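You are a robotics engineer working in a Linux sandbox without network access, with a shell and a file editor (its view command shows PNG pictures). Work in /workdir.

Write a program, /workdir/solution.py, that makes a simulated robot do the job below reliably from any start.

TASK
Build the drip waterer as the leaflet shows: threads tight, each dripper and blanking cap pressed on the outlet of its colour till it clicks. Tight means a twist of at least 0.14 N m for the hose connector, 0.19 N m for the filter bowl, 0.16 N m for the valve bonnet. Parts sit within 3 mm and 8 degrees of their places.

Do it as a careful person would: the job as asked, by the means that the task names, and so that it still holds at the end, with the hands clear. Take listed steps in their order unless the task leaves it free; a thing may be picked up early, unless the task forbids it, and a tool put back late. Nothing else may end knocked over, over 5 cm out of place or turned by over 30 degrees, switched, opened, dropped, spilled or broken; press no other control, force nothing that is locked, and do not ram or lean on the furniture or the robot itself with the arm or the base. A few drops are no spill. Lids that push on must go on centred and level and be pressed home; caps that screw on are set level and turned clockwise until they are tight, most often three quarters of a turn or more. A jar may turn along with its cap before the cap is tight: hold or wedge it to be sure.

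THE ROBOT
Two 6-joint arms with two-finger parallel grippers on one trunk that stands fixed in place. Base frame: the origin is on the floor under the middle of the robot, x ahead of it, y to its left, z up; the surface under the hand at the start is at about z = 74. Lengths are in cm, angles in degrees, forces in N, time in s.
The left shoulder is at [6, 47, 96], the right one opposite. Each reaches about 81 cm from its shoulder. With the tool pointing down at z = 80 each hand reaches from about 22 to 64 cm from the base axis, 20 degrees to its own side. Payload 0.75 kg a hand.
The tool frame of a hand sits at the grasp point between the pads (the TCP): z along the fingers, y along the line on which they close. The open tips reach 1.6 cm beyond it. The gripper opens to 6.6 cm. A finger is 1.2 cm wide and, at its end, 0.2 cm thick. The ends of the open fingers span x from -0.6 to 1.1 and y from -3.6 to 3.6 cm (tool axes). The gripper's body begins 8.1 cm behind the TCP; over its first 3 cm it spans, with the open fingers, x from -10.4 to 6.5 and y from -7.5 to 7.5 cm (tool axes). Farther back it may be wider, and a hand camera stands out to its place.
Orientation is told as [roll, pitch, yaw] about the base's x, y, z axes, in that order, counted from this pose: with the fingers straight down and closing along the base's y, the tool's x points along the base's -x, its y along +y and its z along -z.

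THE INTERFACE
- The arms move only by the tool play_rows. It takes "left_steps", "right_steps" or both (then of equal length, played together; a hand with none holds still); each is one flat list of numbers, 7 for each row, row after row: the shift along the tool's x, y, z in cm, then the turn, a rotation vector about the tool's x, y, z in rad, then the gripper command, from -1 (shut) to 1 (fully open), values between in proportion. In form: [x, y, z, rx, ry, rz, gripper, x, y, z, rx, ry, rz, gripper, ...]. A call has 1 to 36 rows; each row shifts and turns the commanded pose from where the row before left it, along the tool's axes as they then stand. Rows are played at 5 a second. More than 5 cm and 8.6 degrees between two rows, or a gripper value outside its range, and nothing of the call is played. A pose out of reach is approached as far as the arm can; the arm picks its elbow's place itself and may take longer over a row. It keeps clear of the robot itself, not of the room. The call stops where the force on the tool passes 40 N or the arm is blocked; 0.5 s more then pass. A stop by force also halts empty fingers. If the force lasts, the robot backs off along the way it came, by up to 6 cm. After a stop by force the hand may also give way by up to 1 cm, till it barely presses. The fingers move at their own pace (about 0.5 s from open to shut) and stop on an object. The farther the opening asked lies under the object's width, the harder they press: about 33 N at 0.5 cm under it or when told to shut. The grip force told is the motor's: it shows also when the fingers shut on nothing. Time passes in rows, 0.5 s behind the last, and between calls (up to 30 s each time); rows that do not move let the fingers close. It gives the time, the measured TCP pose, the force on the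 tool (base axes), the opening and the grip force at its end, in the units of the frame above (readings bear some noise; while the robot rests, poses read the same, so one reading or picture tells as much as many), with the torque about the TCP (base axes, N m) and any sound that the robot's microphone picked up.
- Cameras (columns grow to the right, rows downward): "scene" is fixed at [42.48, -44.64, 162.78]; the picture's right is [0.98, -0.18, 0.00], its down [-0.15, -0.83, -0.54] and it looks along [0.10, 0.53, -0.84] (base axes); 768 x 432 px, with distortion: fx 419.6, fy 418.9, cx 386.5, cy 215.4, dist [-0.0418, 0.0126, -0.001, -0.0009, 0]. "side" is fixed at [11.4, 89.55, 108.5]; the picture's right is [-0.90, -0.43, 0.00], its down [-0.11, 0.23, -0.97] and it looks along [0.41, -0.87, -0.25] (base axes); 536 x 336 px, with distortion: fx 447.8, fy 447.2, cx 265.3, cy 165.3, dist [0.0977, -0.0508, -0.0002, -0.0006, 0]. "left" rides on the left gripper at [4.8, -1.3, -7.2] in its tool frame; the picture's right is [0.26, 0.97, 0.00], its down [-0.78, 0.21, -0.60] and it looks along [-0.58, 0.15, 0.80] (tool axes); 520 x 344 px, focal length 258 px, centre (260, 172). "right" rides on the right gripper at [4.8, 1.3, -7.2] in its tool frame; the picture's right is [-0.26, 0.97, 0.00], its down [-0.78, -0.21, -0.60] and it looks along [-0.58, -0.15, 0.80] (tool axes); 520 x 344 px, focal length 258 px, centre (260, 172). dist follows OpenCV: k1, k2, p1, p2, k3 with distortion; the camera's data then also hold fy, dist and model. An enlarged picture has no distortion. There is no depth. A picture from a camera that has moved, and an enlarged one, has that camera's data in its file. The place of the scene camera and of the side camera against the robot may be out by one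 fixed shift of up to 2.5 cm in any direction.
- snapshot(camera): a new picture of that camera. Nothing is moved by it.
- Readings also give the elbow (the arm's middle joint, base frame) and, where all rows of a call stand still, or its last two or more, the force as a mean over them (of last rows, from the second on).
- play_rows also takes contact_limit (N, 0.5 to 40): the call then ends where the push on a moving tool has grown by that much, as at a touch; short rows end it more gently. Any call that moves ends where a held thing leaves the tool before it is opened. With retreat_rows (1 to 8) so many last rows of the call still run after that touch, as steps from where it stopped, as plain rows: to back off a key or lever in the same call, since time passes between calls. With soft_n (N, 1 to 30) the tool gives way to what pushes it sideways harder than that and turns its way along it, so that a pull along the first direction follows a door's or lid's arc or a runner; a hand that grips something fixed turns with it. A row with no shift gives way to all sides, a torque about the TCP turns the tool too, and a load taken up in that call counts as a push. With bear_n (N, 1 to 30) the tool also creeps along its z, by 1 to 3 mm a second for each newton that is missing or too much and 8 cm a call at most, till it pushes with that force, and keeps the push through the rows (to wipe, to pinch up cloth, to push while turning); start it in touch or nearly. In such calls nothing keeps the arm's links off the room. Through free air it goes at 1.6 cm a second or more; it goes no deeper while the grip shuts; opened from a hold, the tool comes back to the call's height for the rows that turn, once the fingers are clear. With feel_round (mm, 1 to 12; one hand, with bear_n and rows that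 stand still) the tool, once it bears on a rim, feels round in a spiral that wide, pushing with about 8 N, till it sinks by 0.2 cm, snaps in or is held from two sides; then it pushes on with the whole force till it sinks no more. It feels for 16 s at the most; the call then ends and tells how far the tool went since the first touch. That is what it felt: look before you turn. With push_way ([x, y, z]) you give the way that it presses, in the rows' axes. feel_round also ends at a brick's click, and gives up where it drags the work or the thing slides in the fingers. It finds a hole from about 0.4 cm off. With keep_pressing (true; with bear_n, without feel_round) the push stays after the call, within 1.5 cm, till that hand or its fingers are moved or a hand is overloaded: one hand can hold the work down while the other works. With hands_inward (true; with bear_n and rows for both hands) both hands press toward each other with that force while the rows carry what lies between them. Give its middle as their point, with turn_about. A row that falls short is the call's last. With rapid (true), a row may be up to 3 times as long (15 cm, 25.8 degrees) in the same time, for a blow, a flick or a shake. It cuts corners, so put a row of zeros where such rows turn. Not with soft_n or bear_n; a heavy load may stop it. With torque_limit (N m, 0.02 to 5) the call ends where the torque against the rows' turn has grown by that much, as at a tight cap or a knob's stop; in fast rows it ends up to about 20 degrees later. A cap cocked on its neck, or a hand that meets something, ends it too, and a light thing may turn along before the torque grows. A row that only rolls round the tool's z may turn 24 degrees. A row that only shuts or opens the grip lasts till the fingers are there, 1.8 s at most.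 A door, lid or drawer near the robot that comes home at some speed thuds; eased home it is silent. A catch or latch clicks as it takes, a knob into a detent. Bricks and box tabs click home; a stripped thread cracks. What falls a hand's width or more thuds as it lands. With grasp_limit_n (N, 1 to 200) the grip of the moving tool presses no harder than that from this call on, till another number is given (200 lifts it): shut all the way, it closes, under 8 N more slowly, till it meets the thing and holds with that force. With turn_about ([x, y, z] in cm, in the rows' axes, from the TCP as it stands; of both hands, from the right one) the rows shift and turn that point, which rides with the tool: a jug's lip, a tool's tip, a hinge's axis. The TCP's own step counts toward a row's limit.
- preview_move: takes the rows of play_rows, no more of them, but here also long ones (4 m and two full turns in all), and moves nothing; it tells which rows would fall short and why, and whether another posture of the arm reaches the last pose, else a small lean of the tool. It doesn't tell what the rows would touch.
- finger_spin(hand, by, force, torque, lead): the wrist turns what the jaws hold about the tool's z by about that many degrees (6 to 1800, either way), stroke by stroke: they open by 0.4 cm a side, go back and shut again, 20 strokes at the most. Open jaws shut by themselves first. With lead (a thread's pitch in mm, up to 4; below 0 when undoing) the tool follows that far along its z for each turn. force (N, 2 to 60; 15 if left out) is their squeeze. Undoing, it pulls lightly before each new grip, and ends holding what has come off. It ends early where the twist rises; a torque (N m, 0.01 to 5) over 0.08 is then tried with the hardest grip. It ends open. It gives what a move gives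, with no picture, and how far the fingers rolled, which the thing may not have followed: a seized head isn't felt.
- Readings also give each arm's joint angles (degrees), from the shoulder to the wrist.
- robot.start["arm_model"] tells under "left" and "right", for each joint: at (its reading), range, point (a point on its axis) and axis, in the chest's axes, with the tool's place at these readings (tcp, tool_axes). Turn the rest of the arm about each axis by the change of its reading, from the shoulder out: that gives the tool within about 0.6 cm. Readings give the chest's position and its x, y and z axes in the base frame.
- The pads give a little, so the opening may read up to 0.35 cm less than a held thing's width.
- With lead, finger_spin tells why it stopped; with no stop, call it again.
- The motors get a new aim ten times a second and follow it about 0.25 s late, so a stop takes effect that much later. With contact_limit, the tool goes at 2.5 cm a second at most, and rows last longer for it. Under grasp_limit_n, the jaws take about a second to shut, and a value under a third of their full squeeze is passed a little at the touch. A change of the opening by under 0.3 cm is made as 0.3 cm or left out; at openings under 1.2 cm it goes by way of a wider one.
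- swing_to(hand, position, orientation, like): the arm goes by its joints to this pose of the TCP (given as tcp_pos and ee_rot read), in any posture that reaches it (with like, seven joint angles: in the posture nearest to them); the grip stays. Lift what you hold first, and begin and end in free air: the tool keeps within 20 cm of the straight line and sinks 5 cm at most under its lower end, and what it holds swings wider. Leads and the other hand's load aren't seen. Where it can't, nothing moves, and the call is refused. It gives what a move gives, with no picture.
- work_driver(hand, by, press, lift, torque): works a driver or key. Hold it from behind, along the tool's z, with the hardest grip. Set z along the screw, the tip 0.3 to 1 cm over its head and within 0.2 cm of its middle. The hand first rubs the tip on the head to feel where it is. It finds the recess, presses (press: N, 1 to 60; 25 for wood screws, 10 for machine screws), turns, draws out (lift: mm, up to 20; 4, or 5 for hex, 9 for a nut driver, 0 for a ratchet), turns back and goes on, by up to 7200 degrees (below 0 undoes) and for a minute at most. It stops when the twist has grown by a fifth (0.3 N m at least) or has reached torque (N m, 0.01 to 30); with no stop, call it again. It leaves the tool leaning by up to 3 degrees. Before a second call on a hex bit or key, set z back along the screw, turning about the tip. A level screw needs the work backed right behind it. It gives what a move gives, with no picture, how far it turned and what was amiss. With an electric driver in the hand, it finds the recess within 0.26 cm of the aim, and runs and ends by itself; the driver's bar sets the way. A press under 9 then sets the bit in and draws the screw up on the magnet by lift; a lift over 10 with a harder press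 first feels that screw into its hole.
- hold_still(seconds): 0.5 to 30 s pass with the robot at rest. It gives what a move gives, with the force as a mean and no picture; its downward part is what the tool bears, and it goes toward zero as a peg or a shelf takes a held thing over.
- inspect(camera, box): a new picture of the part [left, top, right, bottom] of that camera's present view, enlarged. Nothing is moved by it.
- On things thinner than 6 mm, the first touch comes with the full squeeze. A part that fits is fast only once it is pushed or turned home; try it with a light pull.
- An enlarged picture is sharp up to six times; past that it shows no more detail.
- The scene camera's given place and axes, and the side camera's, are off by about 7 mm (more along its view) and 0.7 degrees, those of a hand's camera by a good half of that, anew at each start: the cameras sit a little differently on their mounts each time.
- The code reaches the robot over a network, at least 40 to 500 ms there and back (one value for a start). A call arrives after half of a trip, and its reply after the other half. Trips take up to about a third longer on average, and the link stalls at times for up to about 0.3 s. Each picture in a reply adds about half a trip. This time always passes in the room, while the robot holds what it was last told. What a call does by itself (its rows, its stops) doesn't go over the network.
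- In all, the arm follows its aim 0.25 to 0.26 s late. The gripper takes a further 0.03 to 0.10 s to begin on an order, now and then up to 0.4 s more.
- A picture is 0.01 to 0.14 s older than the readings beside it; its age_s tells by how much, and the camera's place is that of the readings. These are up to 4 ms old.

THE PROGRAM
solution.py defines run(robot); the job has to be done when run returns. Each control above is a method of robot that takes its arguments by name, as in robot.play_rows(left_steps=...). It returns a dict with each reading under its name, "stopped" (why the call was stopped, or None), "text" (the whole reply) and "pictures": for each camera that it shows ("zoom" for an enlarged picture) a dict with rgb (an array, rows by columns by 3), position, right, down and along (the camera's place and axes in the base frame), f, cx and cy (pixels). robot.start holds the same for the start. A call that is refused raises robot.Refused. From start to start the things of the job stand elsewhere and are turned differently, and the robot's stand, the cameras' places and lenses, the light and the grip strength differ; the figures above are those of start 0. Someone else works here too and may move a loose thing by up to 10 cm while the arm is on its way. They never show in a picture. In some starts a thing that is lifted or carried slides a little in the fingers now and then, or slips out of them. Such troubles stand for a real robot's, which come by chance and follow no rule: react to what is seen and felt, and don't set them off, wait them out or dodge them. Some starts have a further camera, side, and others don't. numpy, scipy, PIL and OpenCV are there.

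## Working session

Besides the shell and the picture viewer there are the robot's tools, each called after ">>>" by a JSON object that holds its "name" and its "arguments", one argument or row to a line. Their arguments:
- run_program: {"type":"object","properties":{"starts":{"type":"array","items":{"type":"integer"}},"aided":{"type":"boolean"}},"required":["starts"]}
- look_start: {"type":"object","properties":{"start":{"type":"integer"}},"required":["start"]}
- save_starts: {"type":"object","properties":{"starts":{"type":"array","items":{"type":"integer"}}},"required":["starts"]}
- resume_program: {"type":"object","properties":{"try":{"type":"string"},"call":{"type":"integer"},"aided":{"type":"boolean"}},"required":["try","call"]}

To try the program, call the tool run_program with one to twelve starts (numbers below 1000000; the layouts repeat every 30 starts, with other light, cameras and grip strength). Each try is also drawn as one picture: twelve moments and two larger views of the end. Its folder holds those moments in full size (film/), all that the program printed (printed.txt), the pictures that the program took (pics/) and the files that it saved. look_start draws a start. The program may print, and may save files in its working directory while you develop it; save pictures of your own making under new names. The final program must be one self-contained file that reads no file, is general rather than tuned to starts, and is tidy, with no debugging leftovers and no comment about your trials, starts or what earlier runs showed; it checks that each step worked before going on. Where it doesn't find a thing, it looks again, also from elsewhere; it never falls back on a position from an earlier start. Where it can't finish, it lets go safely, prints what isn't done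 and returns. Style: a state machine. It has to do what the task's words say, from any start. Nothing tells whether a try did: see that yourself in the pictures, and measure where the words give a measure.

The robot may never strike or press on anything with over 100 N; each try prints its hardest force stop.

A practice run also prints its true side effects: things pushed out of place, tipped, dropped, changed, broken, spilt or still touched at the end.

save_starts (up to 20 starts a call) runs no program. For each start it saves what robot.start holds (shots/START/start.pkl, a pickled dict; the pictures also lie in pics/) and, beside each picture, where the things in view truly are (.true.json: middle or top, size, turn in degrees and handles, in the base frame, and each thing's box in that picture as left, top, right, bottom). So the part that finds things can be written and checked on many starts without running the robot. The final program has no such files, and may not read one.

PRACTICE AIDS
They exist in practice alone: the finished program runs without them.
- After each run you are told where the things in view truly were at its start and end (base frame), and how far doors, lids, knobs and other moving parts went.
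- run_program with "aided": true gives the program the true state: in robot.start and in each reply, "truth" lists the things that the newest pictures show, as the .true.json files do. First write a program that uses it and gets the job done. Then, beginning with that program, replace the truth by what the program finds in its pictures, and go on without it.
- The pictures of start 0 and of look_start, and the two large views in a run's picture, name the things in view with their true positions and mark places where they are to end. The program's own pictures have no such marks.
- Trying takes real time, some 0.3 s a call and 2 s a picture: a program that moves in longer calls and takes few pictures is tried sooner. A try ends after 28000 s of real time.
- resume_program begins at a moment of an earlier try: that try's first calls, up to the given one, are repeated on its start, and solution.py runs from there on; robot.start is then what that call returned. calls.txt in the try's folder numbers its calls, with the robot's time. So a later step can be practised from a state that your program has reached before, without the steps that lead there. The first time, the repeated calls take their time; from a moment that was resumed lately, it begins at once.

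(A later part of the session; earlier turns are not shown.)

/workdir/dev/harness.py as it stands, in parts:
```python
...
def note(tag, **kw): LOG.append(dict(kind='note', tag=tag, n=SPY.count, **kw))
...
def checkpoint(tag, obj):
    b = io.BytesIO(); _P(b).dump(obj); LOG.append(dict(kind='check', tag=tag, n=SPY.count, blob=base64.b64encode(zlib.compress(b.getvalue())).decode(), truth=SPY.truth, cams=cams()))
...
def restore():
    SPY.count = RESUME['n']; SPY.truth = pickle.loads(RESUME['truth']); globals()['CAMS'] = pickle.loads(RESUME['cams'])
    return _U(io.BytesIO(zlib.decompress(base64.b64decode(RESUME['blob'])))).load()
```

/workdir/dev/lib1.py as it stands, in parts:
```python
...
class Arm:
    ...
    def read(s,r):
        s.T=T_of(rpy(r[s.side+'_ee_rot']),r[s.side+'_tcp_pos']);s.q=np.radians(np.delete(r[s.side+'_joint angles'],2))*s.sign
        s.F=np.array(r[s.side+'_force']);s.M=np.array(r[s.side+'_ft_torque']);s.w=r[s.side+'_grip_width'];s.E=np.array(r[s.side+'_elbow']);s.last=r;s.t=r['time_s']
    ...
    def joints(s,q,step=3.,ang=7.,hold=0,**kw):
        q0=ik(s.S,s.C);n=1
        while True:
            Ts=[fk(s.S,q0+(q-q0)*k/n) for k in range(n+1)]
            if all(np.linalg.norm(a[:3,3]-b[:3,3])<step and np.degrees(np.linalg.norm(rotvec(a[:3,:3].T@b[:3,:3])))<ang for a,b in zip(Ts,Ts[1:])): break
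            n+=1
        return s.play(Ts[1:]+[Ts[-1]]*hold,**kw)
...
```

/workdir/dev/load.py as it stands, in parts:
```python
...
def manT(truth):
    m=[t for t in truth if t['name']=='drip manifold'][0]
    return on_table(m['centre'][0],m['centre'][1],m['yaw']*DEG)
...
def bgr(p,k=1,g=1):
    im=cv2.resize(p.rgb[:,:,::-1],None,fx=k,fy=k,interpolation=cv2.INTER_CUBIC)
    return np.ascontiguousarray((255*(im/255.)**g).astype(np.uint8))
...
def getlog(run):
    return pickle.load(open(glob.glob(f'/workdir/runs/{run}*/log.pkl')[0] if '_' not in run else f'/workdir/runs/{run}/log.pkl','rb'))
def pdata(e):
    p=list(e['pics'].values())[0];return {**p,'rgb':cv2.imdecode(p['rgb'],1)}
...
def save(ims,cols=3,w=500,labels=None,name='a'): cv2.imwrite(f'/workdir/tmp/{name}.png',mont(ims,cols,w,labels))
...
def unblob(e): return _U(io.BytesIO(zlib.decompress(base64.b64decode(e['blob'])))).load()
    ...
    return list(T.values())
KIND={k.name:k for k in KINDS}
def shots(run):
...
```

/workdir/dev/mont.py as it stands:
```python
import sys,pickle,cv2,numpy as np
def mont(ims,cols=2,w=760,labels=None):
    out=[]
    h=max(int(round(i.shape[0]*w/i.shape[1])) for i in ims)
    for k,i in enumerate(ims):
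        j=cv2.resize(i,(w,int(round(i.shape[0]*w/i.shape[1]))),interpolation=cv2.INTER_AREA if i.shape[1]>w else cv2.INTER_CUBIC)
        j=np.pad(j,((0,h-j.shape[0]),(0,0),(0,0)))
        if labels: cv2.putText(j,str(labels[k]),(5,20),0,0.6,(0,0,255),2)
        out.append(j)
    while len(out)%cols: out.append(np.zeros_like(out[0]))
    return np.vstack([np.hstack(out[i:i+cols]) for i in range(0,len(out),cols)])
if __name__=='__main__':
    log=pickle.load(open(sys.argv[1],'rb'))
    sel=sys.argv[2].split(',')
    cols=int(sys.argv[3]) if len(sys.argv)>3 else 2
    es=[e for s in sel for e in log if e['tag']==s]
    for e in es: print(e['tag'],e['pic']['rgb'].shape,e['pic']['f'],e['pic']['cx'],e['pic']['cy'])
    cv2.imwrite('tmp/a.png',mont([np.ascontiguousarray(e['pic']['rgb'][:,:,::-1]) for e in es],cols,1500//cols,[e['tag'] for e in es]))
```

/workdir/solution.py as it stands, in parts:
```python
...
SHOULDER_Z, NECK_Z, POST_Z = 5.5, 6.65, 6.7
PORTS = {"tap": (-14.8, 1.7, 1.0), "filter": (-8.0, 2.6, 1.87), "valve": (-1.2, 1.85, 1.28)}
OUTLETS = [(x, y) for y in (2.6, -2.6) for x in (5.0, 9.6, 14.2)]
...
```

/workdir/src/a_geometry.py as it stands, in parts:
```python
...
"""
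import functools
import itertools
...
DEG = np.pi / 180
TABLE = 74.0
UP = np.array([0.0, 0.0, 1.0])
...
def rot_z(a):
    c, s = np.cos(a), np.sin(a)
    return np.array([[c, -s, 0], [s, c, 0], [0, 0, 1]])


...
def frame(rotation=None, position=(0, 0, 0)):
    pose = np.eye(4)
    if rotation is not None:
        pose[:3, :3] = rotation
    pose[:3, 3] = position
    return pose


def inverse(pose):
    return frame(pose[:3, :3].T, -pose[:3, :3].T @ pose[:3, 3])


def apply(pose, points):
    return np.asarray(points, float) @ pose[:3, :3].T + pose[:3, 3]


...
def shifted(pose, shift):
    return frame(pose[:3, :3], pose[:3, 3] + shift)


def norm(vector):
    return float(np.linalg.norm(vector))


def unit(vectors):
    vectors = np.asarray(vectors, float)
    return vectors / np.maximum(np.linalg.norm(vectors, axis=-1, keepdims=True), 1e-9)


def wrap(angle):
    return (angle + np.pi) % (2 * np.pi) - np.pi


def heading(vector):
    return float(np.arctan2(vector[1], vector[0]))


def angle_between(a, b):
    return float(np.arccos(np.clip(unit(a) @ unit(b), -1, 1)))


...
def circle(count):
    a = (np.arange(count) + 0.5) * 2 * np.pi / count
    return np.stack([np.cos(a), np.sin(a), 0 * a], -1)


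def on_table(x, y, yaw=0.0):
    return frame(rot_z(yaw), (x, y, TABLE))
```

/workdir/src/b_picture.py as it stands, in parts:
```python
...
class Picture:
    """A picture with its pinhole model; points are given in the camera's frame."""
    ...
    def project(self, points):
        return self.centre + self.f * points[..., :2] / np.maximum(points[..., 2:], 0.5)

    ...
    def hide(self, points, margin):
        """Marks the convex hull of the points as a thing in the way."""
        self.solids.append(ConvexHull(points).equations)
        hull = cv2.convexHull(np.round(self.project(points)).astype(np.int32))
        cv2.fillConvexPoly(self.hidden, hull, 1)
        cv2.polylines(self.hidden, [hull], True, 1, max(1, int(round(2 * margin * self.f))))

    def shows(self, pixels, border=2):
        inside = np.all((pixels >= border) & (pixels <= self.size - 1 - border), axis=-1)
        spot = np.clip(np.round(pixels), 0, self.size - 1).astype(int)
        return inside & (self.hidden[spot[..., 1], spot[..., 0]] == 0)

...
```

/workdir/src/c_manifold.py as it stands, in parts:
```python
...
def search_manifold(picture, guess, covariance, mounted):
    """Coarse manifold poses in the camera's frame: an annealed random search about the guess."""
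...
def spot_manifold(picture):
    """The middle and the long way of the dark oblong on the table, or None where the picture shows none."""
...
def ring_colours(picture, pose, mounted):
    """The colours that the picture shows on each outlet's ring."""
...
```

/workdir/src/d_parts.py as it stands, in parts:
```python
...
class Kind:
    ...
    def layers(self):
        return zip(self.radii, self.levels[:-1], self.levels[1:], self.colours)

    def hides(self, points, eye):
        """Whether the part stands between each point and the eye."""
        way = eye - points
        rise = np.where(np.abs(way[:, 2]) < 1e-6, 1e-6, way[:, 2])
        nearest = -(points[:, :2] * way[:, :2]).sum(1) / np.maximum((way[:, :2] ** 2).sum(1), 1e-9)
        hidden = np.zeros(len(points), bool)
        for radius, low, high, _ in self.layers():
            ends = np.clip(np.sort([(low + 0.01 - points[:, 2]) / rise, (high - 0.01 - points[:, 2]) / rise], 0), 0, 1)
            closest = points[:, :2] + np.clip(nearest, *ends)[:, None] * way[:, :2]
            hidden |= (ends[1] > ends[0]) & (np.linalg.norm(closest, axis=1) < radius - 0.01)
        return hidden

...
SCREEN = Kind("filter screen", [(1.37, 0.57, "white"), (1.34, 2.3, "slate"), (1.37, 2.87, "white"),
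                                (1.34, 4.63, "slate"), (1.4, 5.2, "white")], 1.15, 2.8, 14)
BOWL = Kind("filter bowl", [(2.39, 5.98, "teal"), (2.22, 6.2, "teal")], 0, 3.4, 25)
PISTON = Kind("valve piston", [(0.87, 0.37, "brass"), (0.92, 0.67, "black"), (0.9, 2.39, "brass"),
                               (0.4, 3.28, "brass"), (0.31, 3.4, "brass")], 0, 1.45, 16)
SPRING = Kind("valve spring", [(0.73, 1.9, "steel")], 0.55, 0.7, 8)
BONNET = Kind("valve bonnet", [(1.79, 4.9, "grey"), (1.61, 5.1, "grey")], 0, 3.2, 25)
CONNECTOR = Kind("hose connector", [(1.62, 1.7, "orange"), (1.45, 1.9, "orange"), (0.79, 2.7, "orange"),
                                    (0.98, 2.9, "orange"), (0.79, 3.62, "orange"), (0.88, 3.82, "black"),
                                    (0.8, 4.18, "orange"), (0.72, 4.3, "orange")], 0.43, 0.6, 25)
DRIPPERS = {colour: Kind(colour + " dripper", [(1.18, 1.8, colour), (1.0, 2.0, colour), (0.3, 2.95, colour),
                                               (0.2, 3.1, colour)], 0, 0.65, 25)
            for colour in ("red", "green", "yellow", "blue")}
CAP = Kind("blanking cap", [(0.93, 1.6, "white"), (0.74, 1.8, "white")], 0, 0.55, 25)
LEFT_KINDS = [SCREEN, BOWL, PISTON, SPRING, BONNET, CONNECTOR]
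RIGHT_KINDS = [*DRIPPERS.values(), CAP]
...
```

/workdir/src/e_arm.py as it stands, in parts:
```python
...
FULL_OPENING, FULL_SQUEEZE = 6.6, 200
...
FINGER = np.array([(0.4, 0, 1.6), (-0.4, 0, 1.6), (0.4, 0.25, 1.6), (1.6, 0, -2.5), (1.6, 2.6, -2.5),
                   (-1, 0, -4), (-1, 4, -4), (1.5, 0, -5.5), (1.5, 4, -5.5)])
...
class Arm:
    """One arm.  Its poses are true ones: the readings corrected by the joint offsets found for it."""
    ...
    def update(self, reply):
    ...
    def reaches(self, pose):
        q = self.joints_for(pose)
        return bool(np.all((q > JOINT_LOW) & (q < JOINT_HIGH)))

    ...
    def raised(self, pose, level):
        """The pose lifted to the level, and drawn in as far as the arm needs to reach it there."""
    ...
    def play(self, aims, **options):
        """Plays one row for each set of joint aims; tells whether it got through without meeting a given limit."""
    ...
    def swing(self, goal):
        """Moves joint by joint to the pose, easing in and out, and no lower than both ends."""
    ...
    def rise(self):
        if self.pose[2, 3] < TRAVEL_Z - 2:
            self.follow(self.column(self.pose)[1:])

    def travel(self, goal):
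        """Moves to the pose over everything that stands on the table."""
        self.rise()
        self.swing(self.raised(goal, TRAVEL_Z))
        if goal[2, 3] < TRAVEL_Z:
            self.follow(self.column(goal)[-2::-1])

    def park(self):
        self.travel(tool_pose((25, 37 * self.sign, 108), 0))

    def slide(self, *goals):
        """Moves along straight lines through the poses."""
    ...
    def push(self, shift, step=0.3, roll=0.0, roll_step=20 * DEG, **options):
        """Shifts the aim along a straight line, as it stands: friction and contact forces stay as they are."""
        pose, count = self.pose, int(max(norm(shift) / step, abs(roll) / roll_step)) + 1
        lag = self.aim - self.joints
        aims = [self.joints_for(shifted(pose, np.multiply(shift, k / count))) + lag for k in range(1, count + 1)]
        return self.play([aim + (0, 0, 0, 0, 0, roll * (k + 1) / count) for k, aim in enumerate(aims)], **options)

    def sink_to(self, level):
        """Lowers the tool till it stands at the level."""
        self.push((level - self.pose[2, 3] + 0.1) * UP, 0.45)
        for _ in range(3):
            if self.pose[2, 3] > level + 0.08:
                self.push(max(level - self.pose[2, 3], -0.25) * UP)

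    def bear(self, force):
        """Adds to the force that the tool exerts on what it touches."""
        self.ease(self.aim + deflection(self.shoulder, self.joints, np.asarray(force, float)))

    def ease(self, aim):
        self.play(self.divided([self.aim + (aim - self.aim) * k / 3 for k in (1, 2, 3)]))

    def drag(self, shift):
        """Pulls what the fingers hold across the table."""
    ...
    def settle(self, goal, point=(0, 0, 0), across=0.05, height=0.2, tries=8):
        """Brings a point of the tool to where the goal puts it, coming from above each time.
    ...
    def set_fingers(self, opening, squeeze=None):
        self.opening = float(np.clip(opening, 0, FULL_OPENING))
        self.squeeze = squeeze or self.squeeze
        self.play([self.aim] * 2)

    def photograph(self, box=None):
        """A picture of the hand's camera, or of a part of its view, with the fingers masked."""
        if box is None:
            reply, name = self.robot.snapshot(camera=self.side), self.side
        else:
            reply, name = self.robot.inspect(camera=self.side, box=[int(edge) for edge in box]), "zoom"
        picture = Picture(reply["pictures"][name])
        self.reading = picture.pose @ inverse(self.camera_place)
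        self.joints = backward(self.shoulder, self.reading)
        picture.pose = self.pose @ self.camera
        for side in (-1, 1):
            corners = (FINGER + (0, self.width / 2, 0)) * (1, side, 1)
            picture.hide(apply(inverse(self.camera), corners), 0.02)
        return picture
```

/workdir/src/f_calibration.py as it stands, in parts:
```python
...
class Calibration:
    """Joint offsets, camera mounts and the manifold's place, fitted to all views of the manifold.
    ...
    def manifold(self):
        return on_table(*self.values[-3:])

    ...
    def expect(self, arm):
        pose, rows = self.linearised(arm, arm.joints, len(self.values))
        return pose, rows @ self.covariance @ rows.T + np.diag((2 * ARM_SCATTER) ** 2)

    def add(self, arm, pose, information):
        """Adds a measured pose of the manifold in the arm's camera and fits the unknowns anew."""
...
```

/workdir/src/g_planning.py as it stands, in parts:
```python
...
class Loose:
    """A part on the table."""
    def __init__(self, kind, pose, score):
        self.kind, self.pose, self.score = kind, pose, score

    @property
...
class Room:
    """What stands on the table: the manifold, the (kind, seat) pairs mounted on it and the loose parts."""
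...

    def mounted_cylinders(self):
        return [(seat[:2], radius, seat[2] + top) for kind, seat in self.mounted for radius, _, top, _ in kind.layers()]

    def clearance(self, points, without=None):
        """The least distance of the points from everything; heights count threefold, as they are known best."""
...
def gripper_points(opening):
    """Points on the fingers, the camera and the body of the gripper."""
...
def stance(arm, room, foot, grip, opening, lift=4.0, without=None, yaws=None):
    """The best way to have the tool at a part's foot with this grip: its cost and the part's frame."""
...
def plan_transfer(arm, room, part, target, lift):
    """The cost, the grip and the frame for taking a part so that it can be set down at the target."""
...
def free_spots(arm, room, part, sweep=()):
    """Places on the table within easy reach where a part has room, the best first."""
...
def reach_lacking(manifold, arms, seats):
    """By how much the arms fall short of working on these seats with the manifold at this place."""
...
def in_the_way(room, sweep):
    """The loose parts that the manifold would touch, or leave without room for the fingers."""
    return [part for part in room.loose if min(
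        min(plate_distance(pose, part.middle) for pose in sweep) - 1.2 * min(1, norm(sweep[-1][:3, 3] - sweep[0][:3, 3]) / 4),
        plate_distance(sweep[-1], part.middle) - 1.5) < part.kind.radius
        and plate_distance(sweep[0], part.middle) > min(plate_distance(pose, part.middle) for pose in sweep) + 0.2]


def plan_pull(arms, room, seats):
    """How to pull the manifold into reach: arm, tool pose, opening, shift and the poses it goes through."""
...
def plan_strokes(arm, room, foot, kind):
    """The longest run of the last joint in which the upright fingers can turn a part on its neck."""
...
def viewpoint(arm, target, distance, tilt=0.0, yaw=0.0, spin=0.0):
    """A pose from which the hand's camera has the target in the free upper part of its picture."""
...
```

```bash
cd /workdir; sed -i 's/for k in KINDS}/for k in LEFT_KINDS+RIGHT_KINDS}/' dev/load.py; time python3 tmp/plan.py
```

```text
0: [mv nnector 0][mv dripper 0]pull l h-1,5 t26 [-15.  -3.] lack -0.2 | (1.7s) 20/2 0/0 <320> 0/2 0/2 0/0 <320> 0/2 <80> 26/3 8/1 8/1 0/0 14/2 20/4 
1: pull l h-1,5 t0 [-6. -4.] lack -0.4 | (1.4s) 0/1 0/0 <320> 20/5 0/2 26/4 <320> 0/2 <75> 32/5 20/3 8/3 0/1 20/3 14/2 
2: pull l h-1,5 t0 [-7. -0.] lack -0.2 | (1.2s) 0/0 0/0 <320> 20/5 0/2 14/2 <320> 0/1 <76> 26/3 8/1 8/1 0/1 14/2 14/3 
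3: [mv dripper 0]pull l h-1,5 t14 [-13.  -2.] lack -0.3 | (1.5s) 0/0 0/0 <320> 20/5 0/2 14/3 <320> 8/3 <75> 26/3 8/1 8/2 0/0 14/2 20/4 
4: [mv dripper 0]pull l h-1,5 t20 [-15.  -3.] lack 0.0 | (1.4s) 14/2 0/0 <320> 0/3 0/2 0/0 <320> 0/1 <76> 26/4 8/1 14/2 0/1 14/3 26/4 
5: [mv dripper 0][mv ing cap 1]pull l h-8,5 t0 [-11. -10.] lack -0.5 | (1.9s) 0/0 0/0 <320> 0/2 0/2 0/1 <320> 0/1 <80> [STUCK]FAIL 20/3 8/1 0/1 14/2 14/3 
6: [mv nnector 0]pull l h-1,5 t8 [-8. -3.] lack -0.2 | (1.5s) 0/0 0/0 <320> 0/3 0/2 14/2 <320> 0/1 <80> 26/3 8/1 8/1 0/0 26/4 20/4 
7: [mv dripper 0]pull l h-1,5 t20 [-14.  -5.] lack -0.0 | (1.5s) 0/0 0/0 <320> 20/6 20/5 0/0 <320> 8/2 <80> [STUCK]FAIL 20/3 8/1 20/3 8/3 14/3 
8: pull l h-1,5 t14 [-10.  -2.] lack -0.1 | (1.3s) 14/2 0/0 <320> 0/2 0/2 0/0 <320> 0/1 <75> 26/4 8/1 8/2 20/3 26/5 14/3 
9: pull l h-1,5 t8 [-4.  1.] lack -0.1 | (1.9s) 0/0 0/0 <320> 8/3 0/2 14/3 <320> 20/4 <76> 26/4 8/1 0/0 0/0 20/3 14/2 
10: pull l h-1,5 t20 [-12.  -0.] lack -0.5 | (1.3s) 0/0 0/0 <320> 0/2 0/2 0/0 <320> 0/1 <76> 32/4 8/1 8/1 0/0 14/3 14/2 
11: pull l h-1,5 t20 [-13.  -2.] lack 0.7 | (1.4s) 20/2 0/0 <320> 0/2 0/2 0/0 <320> 0/1 <76> 26/3 20/3 20/2 8/1 8/3 20/3 
12: pull l h-1,5 t8 [-7. -1.] lack -0.3 | (1.4s) 0/0 0/0 <320> 0/4 0/2 14/2 <320> 0/1 <80> 26/4 8/1 8/2 0/0 14/3 26/4 
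13: [mv dripper 0][mv dripper 1][mv ing cap 3]pull l h-1,5 t0 [ -8. -10.] lack -0.2 | (1.8s) 0/0 0/0 <320> 20/5 20/4 14/2 <320> 0/1 <76> 26/3 8/1 8/1 0/0 14/3 14/3 
14: [mv dripper 0][mv ing cap 0]pull l h-1,5 t26 [-15.  -3.] lack -0.3 | (1.6s) 0/0 0/0 <320> 0/2 0/2 14/2 <320> 0/1 <80> 20/3 0/2 8/1 0/1 8/2 14/3 
15: pull l h-1,5 t8 [-7. -2.] lack -0.2 | (1.3s) 0/0 0/0 <320> 8/3 20/4 14/2 <320> 0/1 <76> 26/3 8/1 14/2 0/1 8/2 20/4 
16: [mv dripper 0]pull l h-1,5 t0 [-9. -2.] lack -0.0 | (1.5s) 0/1 0/0 <320> 20/5 0/2 0/0 <320> 0/1 <80> 26/3 8/1 8/1 20/3 14/2 14/3 
17: [mv nnector 1]pull l h-8,5 t8 [-14.  -2.] lack -0.1 | (1.5s) 0/0 0/0 <320> 14/5 0/2 0/0 <320> 8/2 <75> 32/4 14/2 14/2 0/0 14/3 38/7 
18: [mv dripper 1][mv ing cap 4]pull l h-1,5 t14 [-16. -10.] lack 1.6 | pull l h-15,5 t0 [1. 0.] lack 1.5 | pull l h-1,5 t0 [-0. -1.] lack 0.9 | (8.1s) 0/0 0/0 <320> 0/3 0/2 14/2 <320> 0/1 <76> 38/5 8/1 20/2 8/2 14/2 26/4 
19: pull l h-1,5 t0 [-8. -4.] lack -0.2 | (1.3s) 0/0 0/0 <320> 26/6 0/2 20/2 <320> 0/1 <76> 26/4 14/2 14/2 0/0 26/5 20/4 
20: pull l h-8,5 t20 [-16.   0.] lack -0.3 | (1.4s) 0/0 0/0 <320> 0/3 26/6 14/2 <320> 0/1 <76> 26/3 8/1 8/2 14/2 14/4 32/5 
21: pull l h-1,5 t20 [-12.  -2.] lack -0.5 | (1.5s) 0/0 0/0 <320> 20/5 0/3 44/7 <320> 0/1 <75> 20/4 8/1 8/1 20/3 20/4 14/3 
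22: pull l h-8,5 t8 [-9.  2.] lack -0.2 | (1.7s) 0/0 0/1 <320> 0/3 0/4 8/1 <320> 0/1 <76> 20/3 0/1 0/0 0/0 26/4 20/3 
23: pull l h-1,5 t32 [-20.   3.] lack -0.2 | (1.5s) 0/0 14/2 <320> 0/2 8/3 0/0 <320> 0/2 <76> 26/4 14/2 8/1 26/3 32/5 14/2 
24: pull l h-1,5 t8 [-8. -3.] lack -0.4 | (1.4s) 0/0 14/2 <320> 20/5 20/4 0/1 <320> 0/2 <76> 26/3 8/1 0/1 26/3 44/10 14/2 
25: pull l h-1,5 t0 [-4. -3.] lack -0.3 | (2.5s) 0/0 0/0 <320> 20/5 0/4 0/1 <320> 0/2 <75> 26/4 8/1 0/0 0/0 20/3 26/4 
26: [mv nnector 0]pull l h-1,5 t0 [-5. -6.] lack -0.5 | (1.4s) 0/0 0/0 <320> 20/5 0/2 14/3 <320> 0/1 <75> 32/4 8/1 8/2 0/1 14/2 14/3 
27: [mv dripper 1][mv ing cap 6]pull l h-1,5 t0 [ -9. -11.] lack 0.9 | (1.6s) 0/0 0/0 <320> 26/7 0/2 20/3 <320> 20/3 <80> 32/4 8/1 20/2 20/2 14/2 26/4 
28: pull l h-1,5 t0 [-2.  1.] lack -0.1 | (2.1s) 0/0 14/2 <320> 0/2 14/5 0/0 <320> 0/2 <76> 26/3 8/1 32/5 0/0 14/2 14/2 
29: pull l h-1,5 t0 [-5. -4.] lack 0.0 | (1.4s) 0/0 0/0 <320> 14/5 26/5 26/4 <320> 0/1 <75> 26/3 8/1 8/2 0/0 14/3 38/7 
real	1m57.903s
user	1m55.425s
sys	0m0.375s
```

```bash
cd /workdir; cat > src/h_job.py <<'E'


# ---------------------------------------------------------------- the job

class Step:
    """A step of the leaflet: the part meets the manifold at height entry, and comes to rest at height rest."""

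    def __init__(self, stage, kind, seat, entry, rest, twist=None, clicks=False):
        self.stage, self.kind, self.seat, self.entry, self.rest = stage, kind, np.array(seat, float), entry, rest
        self.twist, self.clicks, self.tries = twist, clicks, 0


def leaflet_steps(outlet_kinds):
    """The steps in their order; the twists are readings, which hold the wrist's friction too."""
    tap, filter_, valve = ((PORTS[name][0], 0, SEAT_Z) for name in ("tap", "filter", "valve"))
    steps = [Step(1, SCREEN, filter_, NECK_Z, SEAT_Z),
             Step(2, BOWL, filter_, SEAT_Z + SCREEN.height, 6.7, twist=0.36),
             Step(3, PISTON, valve, NECK_Z, SEAT_Z),
             Step(4, SPRING, np.add(valve, 2.4 * UP), SEAT_Z + PISTON.height, 8.2),
             Step(5, BONNET, valve, 10.2, 6.4, twist=0.32),
             Step(6, CONNECTOR, tap, NECK_Z, 6.4, twist=0.30)]
    steps += [Step(8 if kind is CAP else 7, kind, (*outlet, SEAT_Z), NECK_Z, 5.9, clicks=True)
              for outlet, kind in zip(OUTLETS, outlet_kinds)]
    return sorted(steps, key=lambda step: step.stage)


# Views of the manifold: place along it, distance, then tilt, yaw and spin of the tool in degrees.
CALIBRATION_VIEWS = [(0, 38, 5, 0, 0), (-3, 30, 25, 20, 0), (0, 28, 0, 0, 70), (3, 28, 0, 0, 140), (0, 26, 20, -30, 40),
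                     (-3, 24, -10, 0, 0), (0, 28, 20, 30, -50), (3, 30, 0, 0, -110), (0, 22, 10, 0, -20)]
# Views of an arm's part of the table: bearing from the middle of that part in degrees, reach, spin of the tool.
TABLE_VIEWS = [(0, 38, 0), (0, 54, 0), (0, 69, 0), (22, 62, 20), (22, 44, 20), (-22, 44, -20), (-22, 62, -20),
               (0, 74, 30), (0, 48, 60), (35, 55, 0), (-35, 55, 0)]
LOOSE_FIT = np.diag([1, 1, 1, 0.05, 0.05, 0.05]) ** 2
STANDING_MODES = np.diag([1, 1, 0.5, 0.01, 0.01, 0])[:5]


def held_modes(kind):
    """How a part may sit off its expected place between the pads."""
    pivot, pitch, roll = kind.tips + 0.6, 2 * DEG, 0.7 * DEG
    return np.array([(0.2, 0, 0, 0, 0, 0), (0, 0.1, 0, 0, 0, 0), (0, 0, 0.25, 0, 0, 0),
                     (-pivot * pitch, 0, 0, 0, pitch, 0), (0, pivot * roll, 0, roll, 0, 0)])


class GiveUp(Exception):
    """The job can't be finished."""


class Job:
    """The state machine: each state does one thing, checks it and names the next state."""

    def __init__(self, robot):
        self.robot, self.arms = robot, [Arm(robot, "left"), Arm(robot, "right")]
        self.calibration, self.room = Calibration(self.arms), Room()
        self.arm, self.steps, self.rings = None, None, [[] for _ in OUTLETS]
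        self.part = self.step = self.spot = self.grip = self.place = self.held = self.pull_plan = None
        self.counts = collections.Counter()

    def run(self):
        state = self.calibrate
        while state is not None:
            try:
                self.count("states", 600, "too many attempts")
                state = state()
            except Dropped:
                state = self.after_drop
            except (Obstructed, self.robot.Refused):
                state = self.after_bump
            except GiveUp as reason:
                state = self.give_up(reason)

    # ------------------------------------------------------------ helpers

    def count(self, what, limit, reason):
        self.counts[what] += 1
        if self.counts[what] > limit:
            raise GiveUp(reason)
        return self.counts[what] - 1

    def use(self, arm):
        """Gives the table to this arm."""
        other = self.arms[arm is self.arms[0]]
        if self.arm is not arm:
            self.arm = other
            other.park()
        self.arm = arm
        return arm

    def arm_for(self, kind):
        return self.arms[kind in RIGHT_KINDS]

    def view(self, target, distance, tilt=0, yaw=0, spin=0):
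        """A picture of the target from a new viewpoint, or None where the arm can't get there."""
        pose = viewpoint(self.arm, np.asarray(target, float), distance, tilt * DEG, yaw * DEG, spin * DEG)
        if pose is None:
            return None
        self.arm.opening = FULL_OPENING
        self.arm.travel(pose)
        return self.arm.photograph()

    def see_manifold(self, picture):
        """Measures the manifold near its last place; tells whether it is there."""
        guess, covariance = self.calibration.expect(self.arm)
        mounted = self.room.mounted_cylinders()
        for search in (False, True)[int(np.trace(covariance[:3, :3]) > 0.3 ** 2):]:
            start = search_manifold(picture, guess, covariance + 0.02 * LOOSE_FIT, mounted) if search else None
            pose, information, matched, expected = fit_manifold([picture], guess, LOOSE_FIT, mounted, start)
            if matched > max(0.45 * expected, 15):
                self.calibration.add(self.arm, pose, information)
                self.room.manifold = self.calibration.manifold
                picture.pose = self.arm.pose @ self.arm.camera
                for ring, colours in zip(self.rings, ring_colours(picture, pose, mounted)):
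                    ring += list(colours)
                return True
        return False

    def find_manifold(self):
        """Looks for the manifold from high above, with no idea of where it stands."""
        for x, y, yaw in [(52, 11, 25), (60, 11, 0), (44, 11, 25), (52, 22, 10), (52, 0, 40)]:
            picture = self.view((x, y, TABLE), 46, 5, yaw)
            place = spot_manifold(picture) if picture else None
            for turned in (0, np.pi) if place else ():
                pose = on_table(place[0], place[1], place[2] + turned)
                self.calibration.relocate(pose, 2.0 if self.room.manifold is None else 1.0, 4 * DEG)
                if self.see_manifold(picture):
                    return
        raise GiveUp("the manifold can't be found")

    def measure_manifold(self, views):
        """Looks at the manifold from these viewpoints, and searches for it where it has gone."""
        misses = 0
        for along, distance, *angles in views:
            picture = self.view(apply(self.room.manifold, (along + 2 - 4 * self.arm.sign, -1, 4)), distance, *angles)
            misses = 0 if picture is None or self.see_manifold(picture) else misses + 1
            if misses == 2:
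                self.find_manifold()

    def see_parts(self, picture):
        """Takes the loose parts that the picture shows into the room."""
        found = find_parts(picture, self.room, LEFT_KINDS + RIGHT_KINDS)
        for part in found:
            self.room.enter(part, sum(step.kind is part.kind for step in self.steps))
        return found

    def see_standing(self, picture, kind, pose, spread):
        """Where a part stands that is expected at the pose, or None where it isn't there."""
        modes = STANDING_MODES * (spread, spread, spread, 1, 1, 1)
        seen, support = fit_part(picture, kind, inverse(picture.pose) @ pose, modes)
        return picture.pose @ seen if support > 0.42 else None

    def see_held(self):
        """Measures the part in the fingers and the manifold under it; tells which of them were seen."""
        picture, kind = self.arm.photograph(), self.part.kind
        fits = [fit_part(picture, kind, self.held, held_modes(kind))]
        if fits[0][1] < 0.55:
            fits.append(fit_part(picture, kind, self.held, 3.5 * held_modes(kind)))
        pose, support = max(fits, key=lambda fit: fit[1])
        if support > 0.35:
            self.held = pose
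        picture.hide(apply(self.held, kind.hull()), 0.01)
        return support > 0.35, self.step is None or self.see_manifold(picture)

    def foot(self):
        """The foot of the held part in the manifold's frame."""
        return (inverse(self.room.manifold) @ self.arm.pose @ self.arm.camera @ self.held)[:3, 3]

    def holding(self, position, yaw):
        """The tool's pose that has the held part upright at the position."""
        return frame(rot_z(yaw), position) @ inverse(self.arm.camera @ self.held)

    def let_go(self, lift=4.0):
        self.arm.set_fingers(self.arm.width + 0.9)
        self.held = None
        self.arm.push(lift * UP, 0.8)

    def plan_move(self, part, sweep=()):
        """Plans to set a part down at a free spot; tells whether that can be done."""
        arm = self.arm_for(part.kind)
        for spot in free_spots(arm, self.room, part, sweep):
            cost, grip, place = plan_transfer(arm, self.room, part, spot, 4.0)
            if grip is not None:
                self.part, self.step, self.spot, self.grip, self.place = part, None, spot, grip, place
                return True
        return False

    def plan_freeing(self, part, sweep=()):
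        """Plans to move a part, or else the neighbour that keeps the fingers from it."""
        self.count("moves", 25, "there is no room to take the " + part.kind.name)
        others = sorted(self.room.loose, key=lambda other: norm(other.middle - part.middle))
        toward = unit((self.arm_for(part.kind).shoulder - part.middle) * (1, 1, 0))
        others.sort(key=lambda other: other is not part and norm(other.middle - part.middle - 6 * toward))
        if not any(self.plan_move(other, sweep) for other in others[:4]):
            raise GiveUp("there is no room to take the " + part.kind.name)

    # ------------------------------------------------------------ states

    def calibrate(self):
        """Finds the manifold, and by it the errors of both arms and their cameras; reads the rings."""
        for arm in self.arms[::-1]:
            self.use(arm)
            if self.room.manifold is None:
                self.find_manifold()
            self.measure_manifold(CALIBRATION_VIEWS)
        self.steps = leaflet_steps(outlet_kinds(self.rings))
        return self.choose

    def missing(self, kinds):
        return [kind for kind in kinds if sum(step.kind is kind for step in self.steps)
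                > sum(part.kind is kind for part in self.room.loose)]

    def survey(self):
        """Looks over the table for the parts whose places aren't known."""
        self.count("surveys", 14, "parts can't be found")
        for arm, kinds in zip(self.arms, (LEFT_KINDS, RIGHT_KINDS)):
            for bearing, reach, spin in TABLE_VIEWS:
                if self.missing(kinds):
                    self.use(arm)
                    way = rot_z((bearing * arm.sign + (-8 if arm.sign > 0 else 33)) * DEG)[:, 0]
                    picture = self.view((*(arm.shoulder + reach * way)[:2], TABLE), 34, 0, 0, spin)
                    if picture is not None:
                        self.see_parts(picture)
        return self.choose

    def choose(self):
        """Decides what is to be done next."""
        if not self.steps:
            return self.finish
        if self.missing(LEFT_KINDS + RIGHT_KINDS):
            return self.survey
        seats = [step.seat for step in self.steps]
        if reach_lacking(self.room.manifold, self.arms, seats) > (0.9 if self.counts["pulls"] < 2 else 1.8):
            self.pull_plan = plan_pull(self.arms, self.room, seats)
            if self.pull_plan is None:
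                raise GiveUp("the manifold is out of reach")
            blocking = in_the_way(self.room, self.pull_plan[-1])
            if not blocking:
                return self.pull
            self.plan_freeing(blocking[0], self.pull_plan[-1])
            return self.approach
        options = []
        for step, part in itertools.product(self.steps, self.room.loose):
            if step.stage == self.steps[0].stage and part.kind is step.kind:
                cost, grip, place = plan_transfer(self.arm_for(part.kind), self.room, part,
                                                  apply(self.room.manifold, step.seat), step.entry - step.rest + 3)
                options.append((cost, step, part, grip, place))
        cost, self.step, self.part, self.grip, self.place = min(
            options, key=lambda option: option[0] + 0.8 * option[1].seat[0])
        if cost > 9 and not (cost < np.inf and self.part.moved):
            self.plan_freeing(self.part)
        return self.approach

    def pull(self):
        """Pulls the manifold nearer by one of its ports."""
        self.count("pulls", 7, "the manifold can't be pulled into reach")
        arm, pose, opening, shift, sweep = self.pull_plan
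        self.use(arm).opening = opening
        self.part = None
        hover = shifted(pose, 3.3 * UP)
        arm.travel(hover)
        arm.settle(hover, across=0.12)
        before = self.room.manifold
        if not self.see_manifold(arm.photograph()) or norm((self.room.manifold - before)[:3, 3]) > 0.4:
            return self.relocate
        arm.sink_to(pose[2, 3])
        arm.set_fingers(0, FULL_SQUEEZE)
        start = arm.pose[:3, 3]
        with contextlib.suppress(Dropped, Obstructed):
            arm.drag(shift)
        gone = int(np.clip(round((arm.pose[:3, 3] - start) @ unit(shift)), 0, len(sweep) - 1))
        arm.set_fingers(opening)
        self.room.manifold = sweep[gone]
        return self.relocate

    def relocate(self):
        """Measures the manifold anew after it has moved."""
        self.calibration.relocate(self.room.manifold, 1.2, 5 * DEG)
        self.measure_manifold(CALIBRATION_VIEWS[0::4])
        return self.choose

    def approach(self):
        """Comes over the part in two stages, and looks at it each time."""
        self.count("approaches", 70, "the parts can't be taken")
        arm, part, kind = self.use(self.arm_for(self.part.kind)), self.part, self.part.kind
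        arm.opening = FULL_OPENING
        arm.travel(overlook(arm, self.place @ self.grip))
        before = [(other, other.middle) for other in self.room.loose]
        found = self.see_parts(arm.photograph())
        if not any(other.kind is kind and norm(other.middle - part.middle) < 0.5 for other in found):
            self.room.loose = [other for other in self.room.loose if other is not part]
            return self.choose
        if any(other not in self.room.loose or norm(other.middle - middle) > 1.2 for other, middle in before):
            return self.choose
        self.place[:3, 3] = part.pose[:3, 3]
        near = shifted(self.place @ self.grip, (kind.height - kind.tips + 0.8) * UP)
        arm.opening = 2 * kind.radius + 1.4
        arm.slide(arm.raised(near, arm.pose[2, 3] - 2), near)
        seen = self.see_standing(arm.photograph(), kind, self.place, 0.35)
        if seen is None:
            self.room.loose.remove(part)
            return self.choose
        self.place[:3, 3] = np.append(seen[:2, 3], TABLE + np.clip(seen[2, 3] - TABLE, -0.3, 0.3))
        return self.take

    def take(self):
        """Grips the part and lifts it."""
        arm, kind, pose = self.arm, self.part.kind, self.place @ self.grip
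        arm.settle(shifted(pose, (kind.height - kind.tips + 0.7) * UP), across=0.08)
        arm.sink_to(pose[2, 3])
        arm.set_fingers(0, kind.squeeze)
        self.room.loose.remove(self.part)
        if abs(arm.width - 2 * kind.radius) > 0.45:
            arm.set_fingers(2 * kind.radius + 1.4)
            return self.choose
        held = inverse(arm.pose) @ self.place
        held[1, 3] = 0
        self.held = inverse(arm.camera) @ frame(inverse(self.grip)[:3, :3], held[:3, 3])
        arm.push(2 * UP, 0.5)
        return self.set_down if self.step is None else self.carry

    def set_down(self):
        """Stands the held part on a free spot of the table."""
        arm, part, self.step = self.arm, self.part, None
        self.see_held()
        spots = free_spots(arm, self.room, part)
        for spot in spots if self.spot is None else [self.spot, *spots]:
            place = stance(arm, self.room, spot, inverse(arm.camera @ self.held), arm.width + 0.9)[1]
            if place is not None:
                arm.travel(shifted(self.holding(spot, heading(place[:, 0])), 2.5 * UP))
                self.see_held()
                goal = self.holding(spot, heading(place[:, 0]))
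                arm.settle(shifted(goal, 1.0 * UP), across=0.4)
                arm.sink_to(goal[2, 3] - 0.05)
                foot = (arm.pose @ arm.camera @ self.held)[:2, 3]
                part.pose, part.moved, self.spot = on_table(*foot), True, None
                self.let_go()
                self.room.loose.append(part)
                return self.choose
        raise GiveUp("there is no room to set down the " + part.kind.name)

    def carry(self):
        """Brings the held part over its seat."""
        arm, step, self.spot = self.arm, self.step, None
        self.count(("carries", step), 6, "the " + step.kind.name + " can't be brought to its place")
        seat = apply(self.room.manifold, (*step.seat[:2], step.rest))
        place = stance(arm, self.room, seat, inverse(arm.camera @ self.held), arm.width + 0.7,
                       step.entry - step.rest + 3)[1]
        if place is None:
            return self.set_down
        self.place = place
        arm.travel(self.holding(seat + (step.entry - step.rest + 1.5) * UP, heading(place[:, 0])))
        self.calibration.relocate(self.room.manifold, 0.15, 0.4 * DEG)
        return self.align

    def align(self):
        """Sets the part's foot just over its seat, by eye."""
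        arm, step = self.arm, self.step
        aim = np.append(step.seat[:2], step.entry + 0.45)
        for attempt in range(5):
            part_seen, manifold_seen = self.see_held()
            if not (part_seen and manifold_seen):
                return self.set_down if manifold_seen else self.lost_manifold
            goal = self.holding(apply(self.room.manifold, aim), heading(self.place[:, 0]))
            miss = self.foot() - aim
            if attempt and norm(miss[:2]) < 0.06 + 0.015 * attempt and abs(miss[2]) < 0.3:
                break
            if self.room.clearance(apply(shifted(goal, (step.rest - aim[2]) * UP), gripper_points(round(arm.width, 1)))) < 0.1:
                return self.set_down
            arm.settle(goal, (arm.camera @ self.held)[:3, 3])
        return self.insert

    def lost_manifold(self):
        """Sets the part down and looks for the manifold."""
        self.count("lost", 4, "the manifold can't be seen")
        self.set_down()
        return self.relocate

    def insert(self):
        """Lowers the part onto its seat and checks that it went in."""
        arm, step = self.arm, self.step
        arm.push((step.rest - self.foot()[2] - 0.2) * UP, 0.25)
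        for _ in range(3):
            if self.foot()[2] > step.rest + 0.12:
                arm.push(-0.2 * UP)
        self.see_held()
        if self.foot()[2] > step.rest + 0.35:
            self.count(("inserts", step), 6, "the " + step.kind.name + " doesn't go in")
            arm.push((step.entry - step.rest + 2) * UP)
            return self.align
        if step.clicks:
            return self.press
        self.let_go(0 if step.twist else 3.5)
        return self.screw if step.twist else self.check

    def press(self):
        """Presses the part down till it clicks."""
        arm, relaxed = self.arm, self.arm.aim
        arm.snapped = False
        arm.set_fingers(0, FULL_SQUEEZE)
        with contextlib.suppress(Obstructed):
            for force in (8, 5, 4, 4, 4, 4, 3, 3, 3, 3):
                if not arm.snapped:
                    arm.bear(-force * UP)
            arm.ease(relaxed)
        self.let_go(3.5)
        if not arm.snapped:
            raise GiveUp("the " + self.step.kind.name + " doesn't click")
        return self.check

    def screw(self):
        """Turns the part clockwise, stroke by stroke, till it is tight."""
        arm, step, kind = self.arm, self.step, self.step.kind
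        strokes = plan_strokes(arm, self.room, apply(self.room.manifold, step.seat), kind)
        if strokes is None:
            raise GiveUp("the " + kind.name + " can't be turned")
        seated, first, last = strokes
        opening, slack, turned = 2 * kind.radius + 0.6, step.rest - step.seat[2], 0.0
        arm.push((kind.height - kind.tips + 0.8) * UP, 0.8)
        arm.opening = opening + 0.3
        hover = shifted(seated, (slack + kind.height - kind.tips + 0.7) * UP)
        arm.swing(shifted(hover, 1.5 * UP))
        arm.settle(hover, across=0.06)
        while turned < 4.6 * 2 * np.pi:
            arm.sink_to(seated[2, 3] + slack * max(1 - turned / (6 * np.pi), 0))
            arm.set_fingers(0, FULL_SQUEEZE)
            if abs(arm.width - 2 * kind.radius) > 0.45:
                break
            begin, stroke = arm.joints[5], last - arm.joints[5]
            free = arm.push(-slack * stroke / (6 * np.pi) * UP, roll=stroke, roll_step=8 * DEG, torque_limit=0.17)
            tight = (not free or arm.twist > 0.6 * step.twist) and self.tighten(last + 6 * DEG)
            turned += arm.joints[5] - begin
            arm.set_fingers(opening)
            if tight:
                arm.push((kind.height - kind.tips + 1) * UP, 0.8)
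                return self.check
            arm.push((0, 0, 0), roll=first - arm.aim[5])
        raise GiveUp("the " + kind.name + " doesn't get tight")

    def tighten(self, last):
        """Turns on in small steps while the twist keeps up; tells whether the part is tight."""
        arm, low, high = self.arm, 0, 0
        while arm.joints[5] < last and low < 4 and high < 2:
            high = high + 1 if arm.twist > self.step.twist else 0
            low = low + 1 if arm.twist < 0.45 * self.step.twist else 0
            if high < 2:
                arm.push((0, 0, 0), roll=(0.7 if high else 3) * DEG)
        return high == 2

    def check(self):
        """Looks whether the part sits at its place."""
        step, picture = self.step, self.arm.photograph()
        self.room.mounted.append((step.kind, step.seat))
        self.calibration.relocate(self.room.manifold, 0.15, 0.4 * DEG)
        self.see_manifold(picture)
        seat = self.room.manifold @ frame(None, step.seat)
        seen = self.see_standing(picture, step.kind, seat, 0.4)
        self.seen = None if seen is None else (inverse(seat) @ seen)[:3, 3]
        self.steps.remove(step)
        return self.choose

    def after_drop(self):
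        """Goes on without the part that has slipped out."""
        self.count("drops", 8, "parts keep slipping from the fingers")
        self.held = None
        self.arm.rise()
        return self.choose

    def after_bump(self):
        """Backs off from whatever stopped the arm."""
        self.count("bumps", 10, "the arm keeps being stopped")
        if self.held is None:
            self.arm.set_fingers(max(self.arm.opening, self.arm.width + 0.6))
        self.arm.rise()
        if self.held is not None:
            return self.set_down
        return self.calibrate if self.steps is None else self.relocate

    def finish(self):
        """Takes the hands clear."""
        for arm in self.arms:
            arm.park()

    def give_up(self, reason):
        """Lets go safely and tells what isn't done."""
        print("Not finished: %s. Not done: %s." % (
            reason, ", ".join(step.kind.name for step in self.steps) if self.steps else "all steps"))
        with contextlib.suppress(Dropped, Obstructed, GiveUp, self.robot.Refused):
            if self.held is not None:
                self.set_down()
            self.arm.set_fingers(max(self.arm.opening, self.arm.width + 0.6))
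            self.finish()


def run(robot):
    Job(robot).run()
E
python3 - <<'E'
s=open('src/a_geometry.py').read()
s=s.replace('import functools','import collections\nimport contextlib\nimport functools');open('src/a_geometry.py','w').write(s)
s=open('src/g_planning.py').read()
s=s.replace('''        self.kind, self.pose, self.score = kind, pose, score
''','''        self.kind, self.pose, self.score, self.moved = kind, pose, score, False
''')
s=s.replace('''    def mounted_cylinders(self):''','''    def enter(self, seen, count):
        """Takes in a part that was seen, of whose kind there are so many."""
        same = [part for part in self.loose if part.kind is seen.kind]
        nearest = min(same, key=lambda part: norm(part.middle - seen.middle), default=None)
        if nearest is not None and norm(nearest.middle - seen.middle) < 1.9:
            nearest.pose, nearest.score = seen.pose, seen.score
        elif len(same) < count:
            self.loose.append(seen)
        elif same:
            self.loose[self.loose.index(nearest)] = seen

    def mounted_cylinders(self):''')
s+='''

def overlook(arm, pose):
    """A pose well above a grip, with the same turn, from which the camera sees the place of that grip."""
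    sight = pose[:3, :3] @ unit((-0.3, 0.08 * arm.sign, 0.95))
    camera = pose[:3, :3] @ arm.camera[:3, 3]
    above = shifted(pose, -camera - sight * (12 + camera[2]) / max(-sight[2], 0.45))
    above[2, 3] = pose[2, 3] + 12
    return arm.raised(above, 0) if arm.reaches(arm.raised(above, 0)) else arm.raised(pose, pose[2, 3] + 12)
'''
open('src/g_planning.py','w').write(s)
s=open('src/d_parts.py').read()
s=s.replace('''    def hides(self''','''    def hull(self):
        return np.vstack([circle(12) * radius + level * UP for radius, *levels, _ in self.layers() for level in levels])

    def hides(self''',1)
open('src/d_parts.py','w').write(s)
s=open('src/e_arm.py').read()
s=s.replace('''        """A picture of the hand's camera, or of a part of its view, with the fingers masked."""
''','''        """A picture of the hand's camera, or of a part of its view, with the fingers masked."""
        self.play([self.aim])
''')
open('src/e_arm.py','w').write(s)
E
cat > dev/trace.py <<'E'
# ---- tracing
def _where(job, name):
    ts = [t for t in (SPY.truth or []) if t['name'] == name]
    return ts
def P(*a): print('%4d %3d' % (SPY.time, SPY.count), *a, flush=True)
def _wrap_state(name):
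    f = getattr(Job, name)
    def g(self):
        SPY.tag = name + ' ' + (self.part.kind.name if self.part else ''); SPY.job = self
        if name in CHECK: checkpoint(SPY.tag, (self, name))
        try: nxt = f(self)
        except (Dropped, Obstructed, GiveUp, SPY.Refused) as e: P('!!', SPY.tag, type(e).__name__, str(e)[:110]); raise
        info = ''
        if name == 'choose' and nxt.__name__ == 'approach': info = '%s -> %s tilt %d az %d at %s' % (self.part.kind.name, 'seat' if self.step else self.spot[:2], angle_between(self.grip[:3, 2], -UP) / DEG + .5, wrap(heading(self.place[:, 0]) - self.arm_for(self.part.kind).bearing(self.place[:3, 3])) / DEG, self.place[:2, 3])
        if name == 'take' and self.held is not None: info = 'w %.2f held-plan %s' % (self.arm.width, (self.grip @ self.arm.camera @ self.held)[:3, 3])
        if name in ('align', 'insert') and self.held is not None and self.step: H = self.grip @ self.arm.camera @ self.held; info = 'foot %s inhand %s %s F %s' % (self.foot() - np.append(self.step.seat[:2], self.step.rest), H[:3, 3], (H[:2, 2] / DEG).round(1), self.arm.force.round())
        if name == 'check': info = 'seen %s' % getattr(self, 'seen', '')
        if name in ('relocate', 'calibrate'): info = 'M %s %.1f lack %.1f' % (self.room.manifold[:2, 3], heading(self.room.manifold[:, 0]) / DEG, reach_lacking(self.room.manifold, self.arms, [s.seat for s in self.steps]))
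        P(name, '>', nxt.__name__ if nxt else None, info, *SAY); SAY.clear()
        if STOP(self, name): return None
        return nxt
    g.__name__ = name; setattr(Job, name, g)
SAY = []; CHECK = ('choose', 'align', 'insert', 'press', 'screw', 'check', 'after_drop', 'after_bump'); STOP = lambda job, name: False
for _n in 'calibrate survey choose pull relocate approach take set_down carry align lost_manifold insert press screw check after_drop after_bump finish'.split() + globals().get('MORE_STATES', []):
    if hasattr(Job, _n): _wrap_state(_n)
_photo = Arm.photograph
def _photograph(self, box=None):
    p = _photo(self, box); note('pose', side=self.side, pose=self.pose, cam=self.camera, w=self.width, M=SPY.job.room.manifold, mounted=[(k.name, s) for k, s in SPY.job.room.mounted]); return p
Arm.photograph = _photograph
_fit = fit_part
def fit_part(picture, kind, guess, modes):
    T, s = _fit(picture, kind, guess, modes)
    if modes is not globals().get('_QUIET'): note('fit', kind_=kind.name, guess=guess, modes=modes, T=T, s=s, cam=picture.pose); SAY.append('s%.2f' % s)
    return T, s
_fm = fit_manifold
def fit_manifold(*a, **k):
    r = _fm(*a, **k); SAY.append('m%d/%d' % r[2:]); return r
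_settle = Arm.settle
def _st(self, goal, point=(0, 0, 0), **k):
    n = SPY.count; _settle(self, goal, point, **k); SAY.append('set%d:%.2f' % (SPY.count - n, norm(self.miss(goal, point)[:2])))
Arm.settle = _st
_bear = Arm.bear
def _b(self, f):
    try: _bear(self, f)
    finally: SAY.append('F%d/%d%s' % (self.force[2], norm(self.force[:2]), '*' * self.snapped))
Arm.bear = _b
_push = Arm.push
def _p(self, *a, **k):
    r = _push(self, *a, **k)
    if k.get('roll', 0) > 0: SAY.append('%s%.2f' % ('|' if 'torque_limit' in k else '', self.twist) + ('' if r else '!'))
    return r
Arm.push = _p
def main(robot):
    if 'RESUME' in globals():
        job, name = restore(); job.arm.update({**job.arm.reply}); state = getattr(job, name); job.calibrate, first = (lambda: (job.__dict__.pop('calibrate'), state)[1]), 0
        SPY.job = job; job.run()
    else: job = SPY.job = Job(robot); job.run()
E
cat > dev/truth_eyes.py <<'E'
KIND = {k.name: k for k in LEFT_KINDS + RIGHT_KINDS}
def outlet_kinds(rings): return [DRIPPERS['blue'], CAP, DRIPPERS['yellow'], CAP, DRIPPERS['green'], DRIPPERS['red']]
def find_parts(picture, room, kinds):
    job = SPY.job; out = []
    if not hasattr(job, 'X'): job.X = shifted(np.eye(4), room.manifold[:3, 3] - manT(SPY.start['truth'])[:3, 3])
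    for t in SPY.truth:
        if t['name'] in KIND and t['foot_top_z'][0] < 74.5:
            if t['tilt'] > 20: P('LYING', t); raise GiveUp('lying')
            arm = job.arms[t['name'] not in [k.name for k in LEFT_KINDS]]; sh = arm.shoulder[:2]; m = manT(SPY.start['truth'])[:2, 3] - sh
            a = heading(m + job.X[:2, 3]) - heading(m); c = rot_z(a)[:2, :2] @ (np.array(t['centre'][:2]) - sh) + sh
            if picture.shows(picture.project(apply(inverse(picture.pose), t['centre']))): out.append(Loose(KIND[t['name']], on_table(*c), 1))
    return out
E
dev/build.sh dev/harness.py dev/truth_eyes.py dev/trace.py
cat > tmp/v.py <<'E'
exec(open('/workdir/dev/load.py').read())
for run in ('017_start14','017_start7','011_start26','011_start2'):
    log=getlog(run);L,R,cal=unblob([e for e in log if e['kind']=='check'][0])[:3]
    for e in [e for e in log if e['kind']=='snapshot'][:2]:
        p=Picture(pdata(e))
        for side in(-1,1): p.hide(apply(inverse(L.camera_place),(FINGER+(0,3.3,0))*(1,side,1)),0.02)
        t0=time.time();r=spot_manifold(p);print(run,r and np.array(r)/(1,1,DEG),cal.values[30:33]/(1,1,DEG),round(time.time()-t0,2))
im=bgr(p);im[p.hidden>0]=im[p.hidden>0]//2+(0,0,100);save([im],1,780)
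E
rm -f tmp/a.png; python3 tmp/v.py
```

```text
1783 solution.py
017_start14 [ 61.    9.5 -84. ] [ 59.77   8.68 -87.87] 0.12
017_start14 [ 60.5   8.5 -84. ] [ 59.77   8.68 -87.87] 0.14
017_start7 [ 57.    9.5 -84. ] [ 60.2   11.71 -84.61] 0.12
017_start7 [ 57.   10.5 -80. ] [ 60.2   11.71 -84.61] 0.12
011_start26 [ 48.5  14.  -84. ] [ 49.4   15.   -86.04] 0.11
011_start26 [ 48.  14. -80.] [ 49.4   15.   -86.04] 0.11Traceback (most recent call last):
  File "/workdir/tmp/v.py", line 3, in <module>
    log=getlog(run);L,R,cal=unblob([e for e in log if e['kind']=='check'][0])[:3]
                                   ~~~~~~~~~~~~~~~~~~~~~~~~~~~~~~~~~~~~~~^^^
IndexError: list index out of range
```

View /workdir/tmp/a.png

```text
The path /workdir/tmp/a.png does not exist. Please provide a valid path.
```

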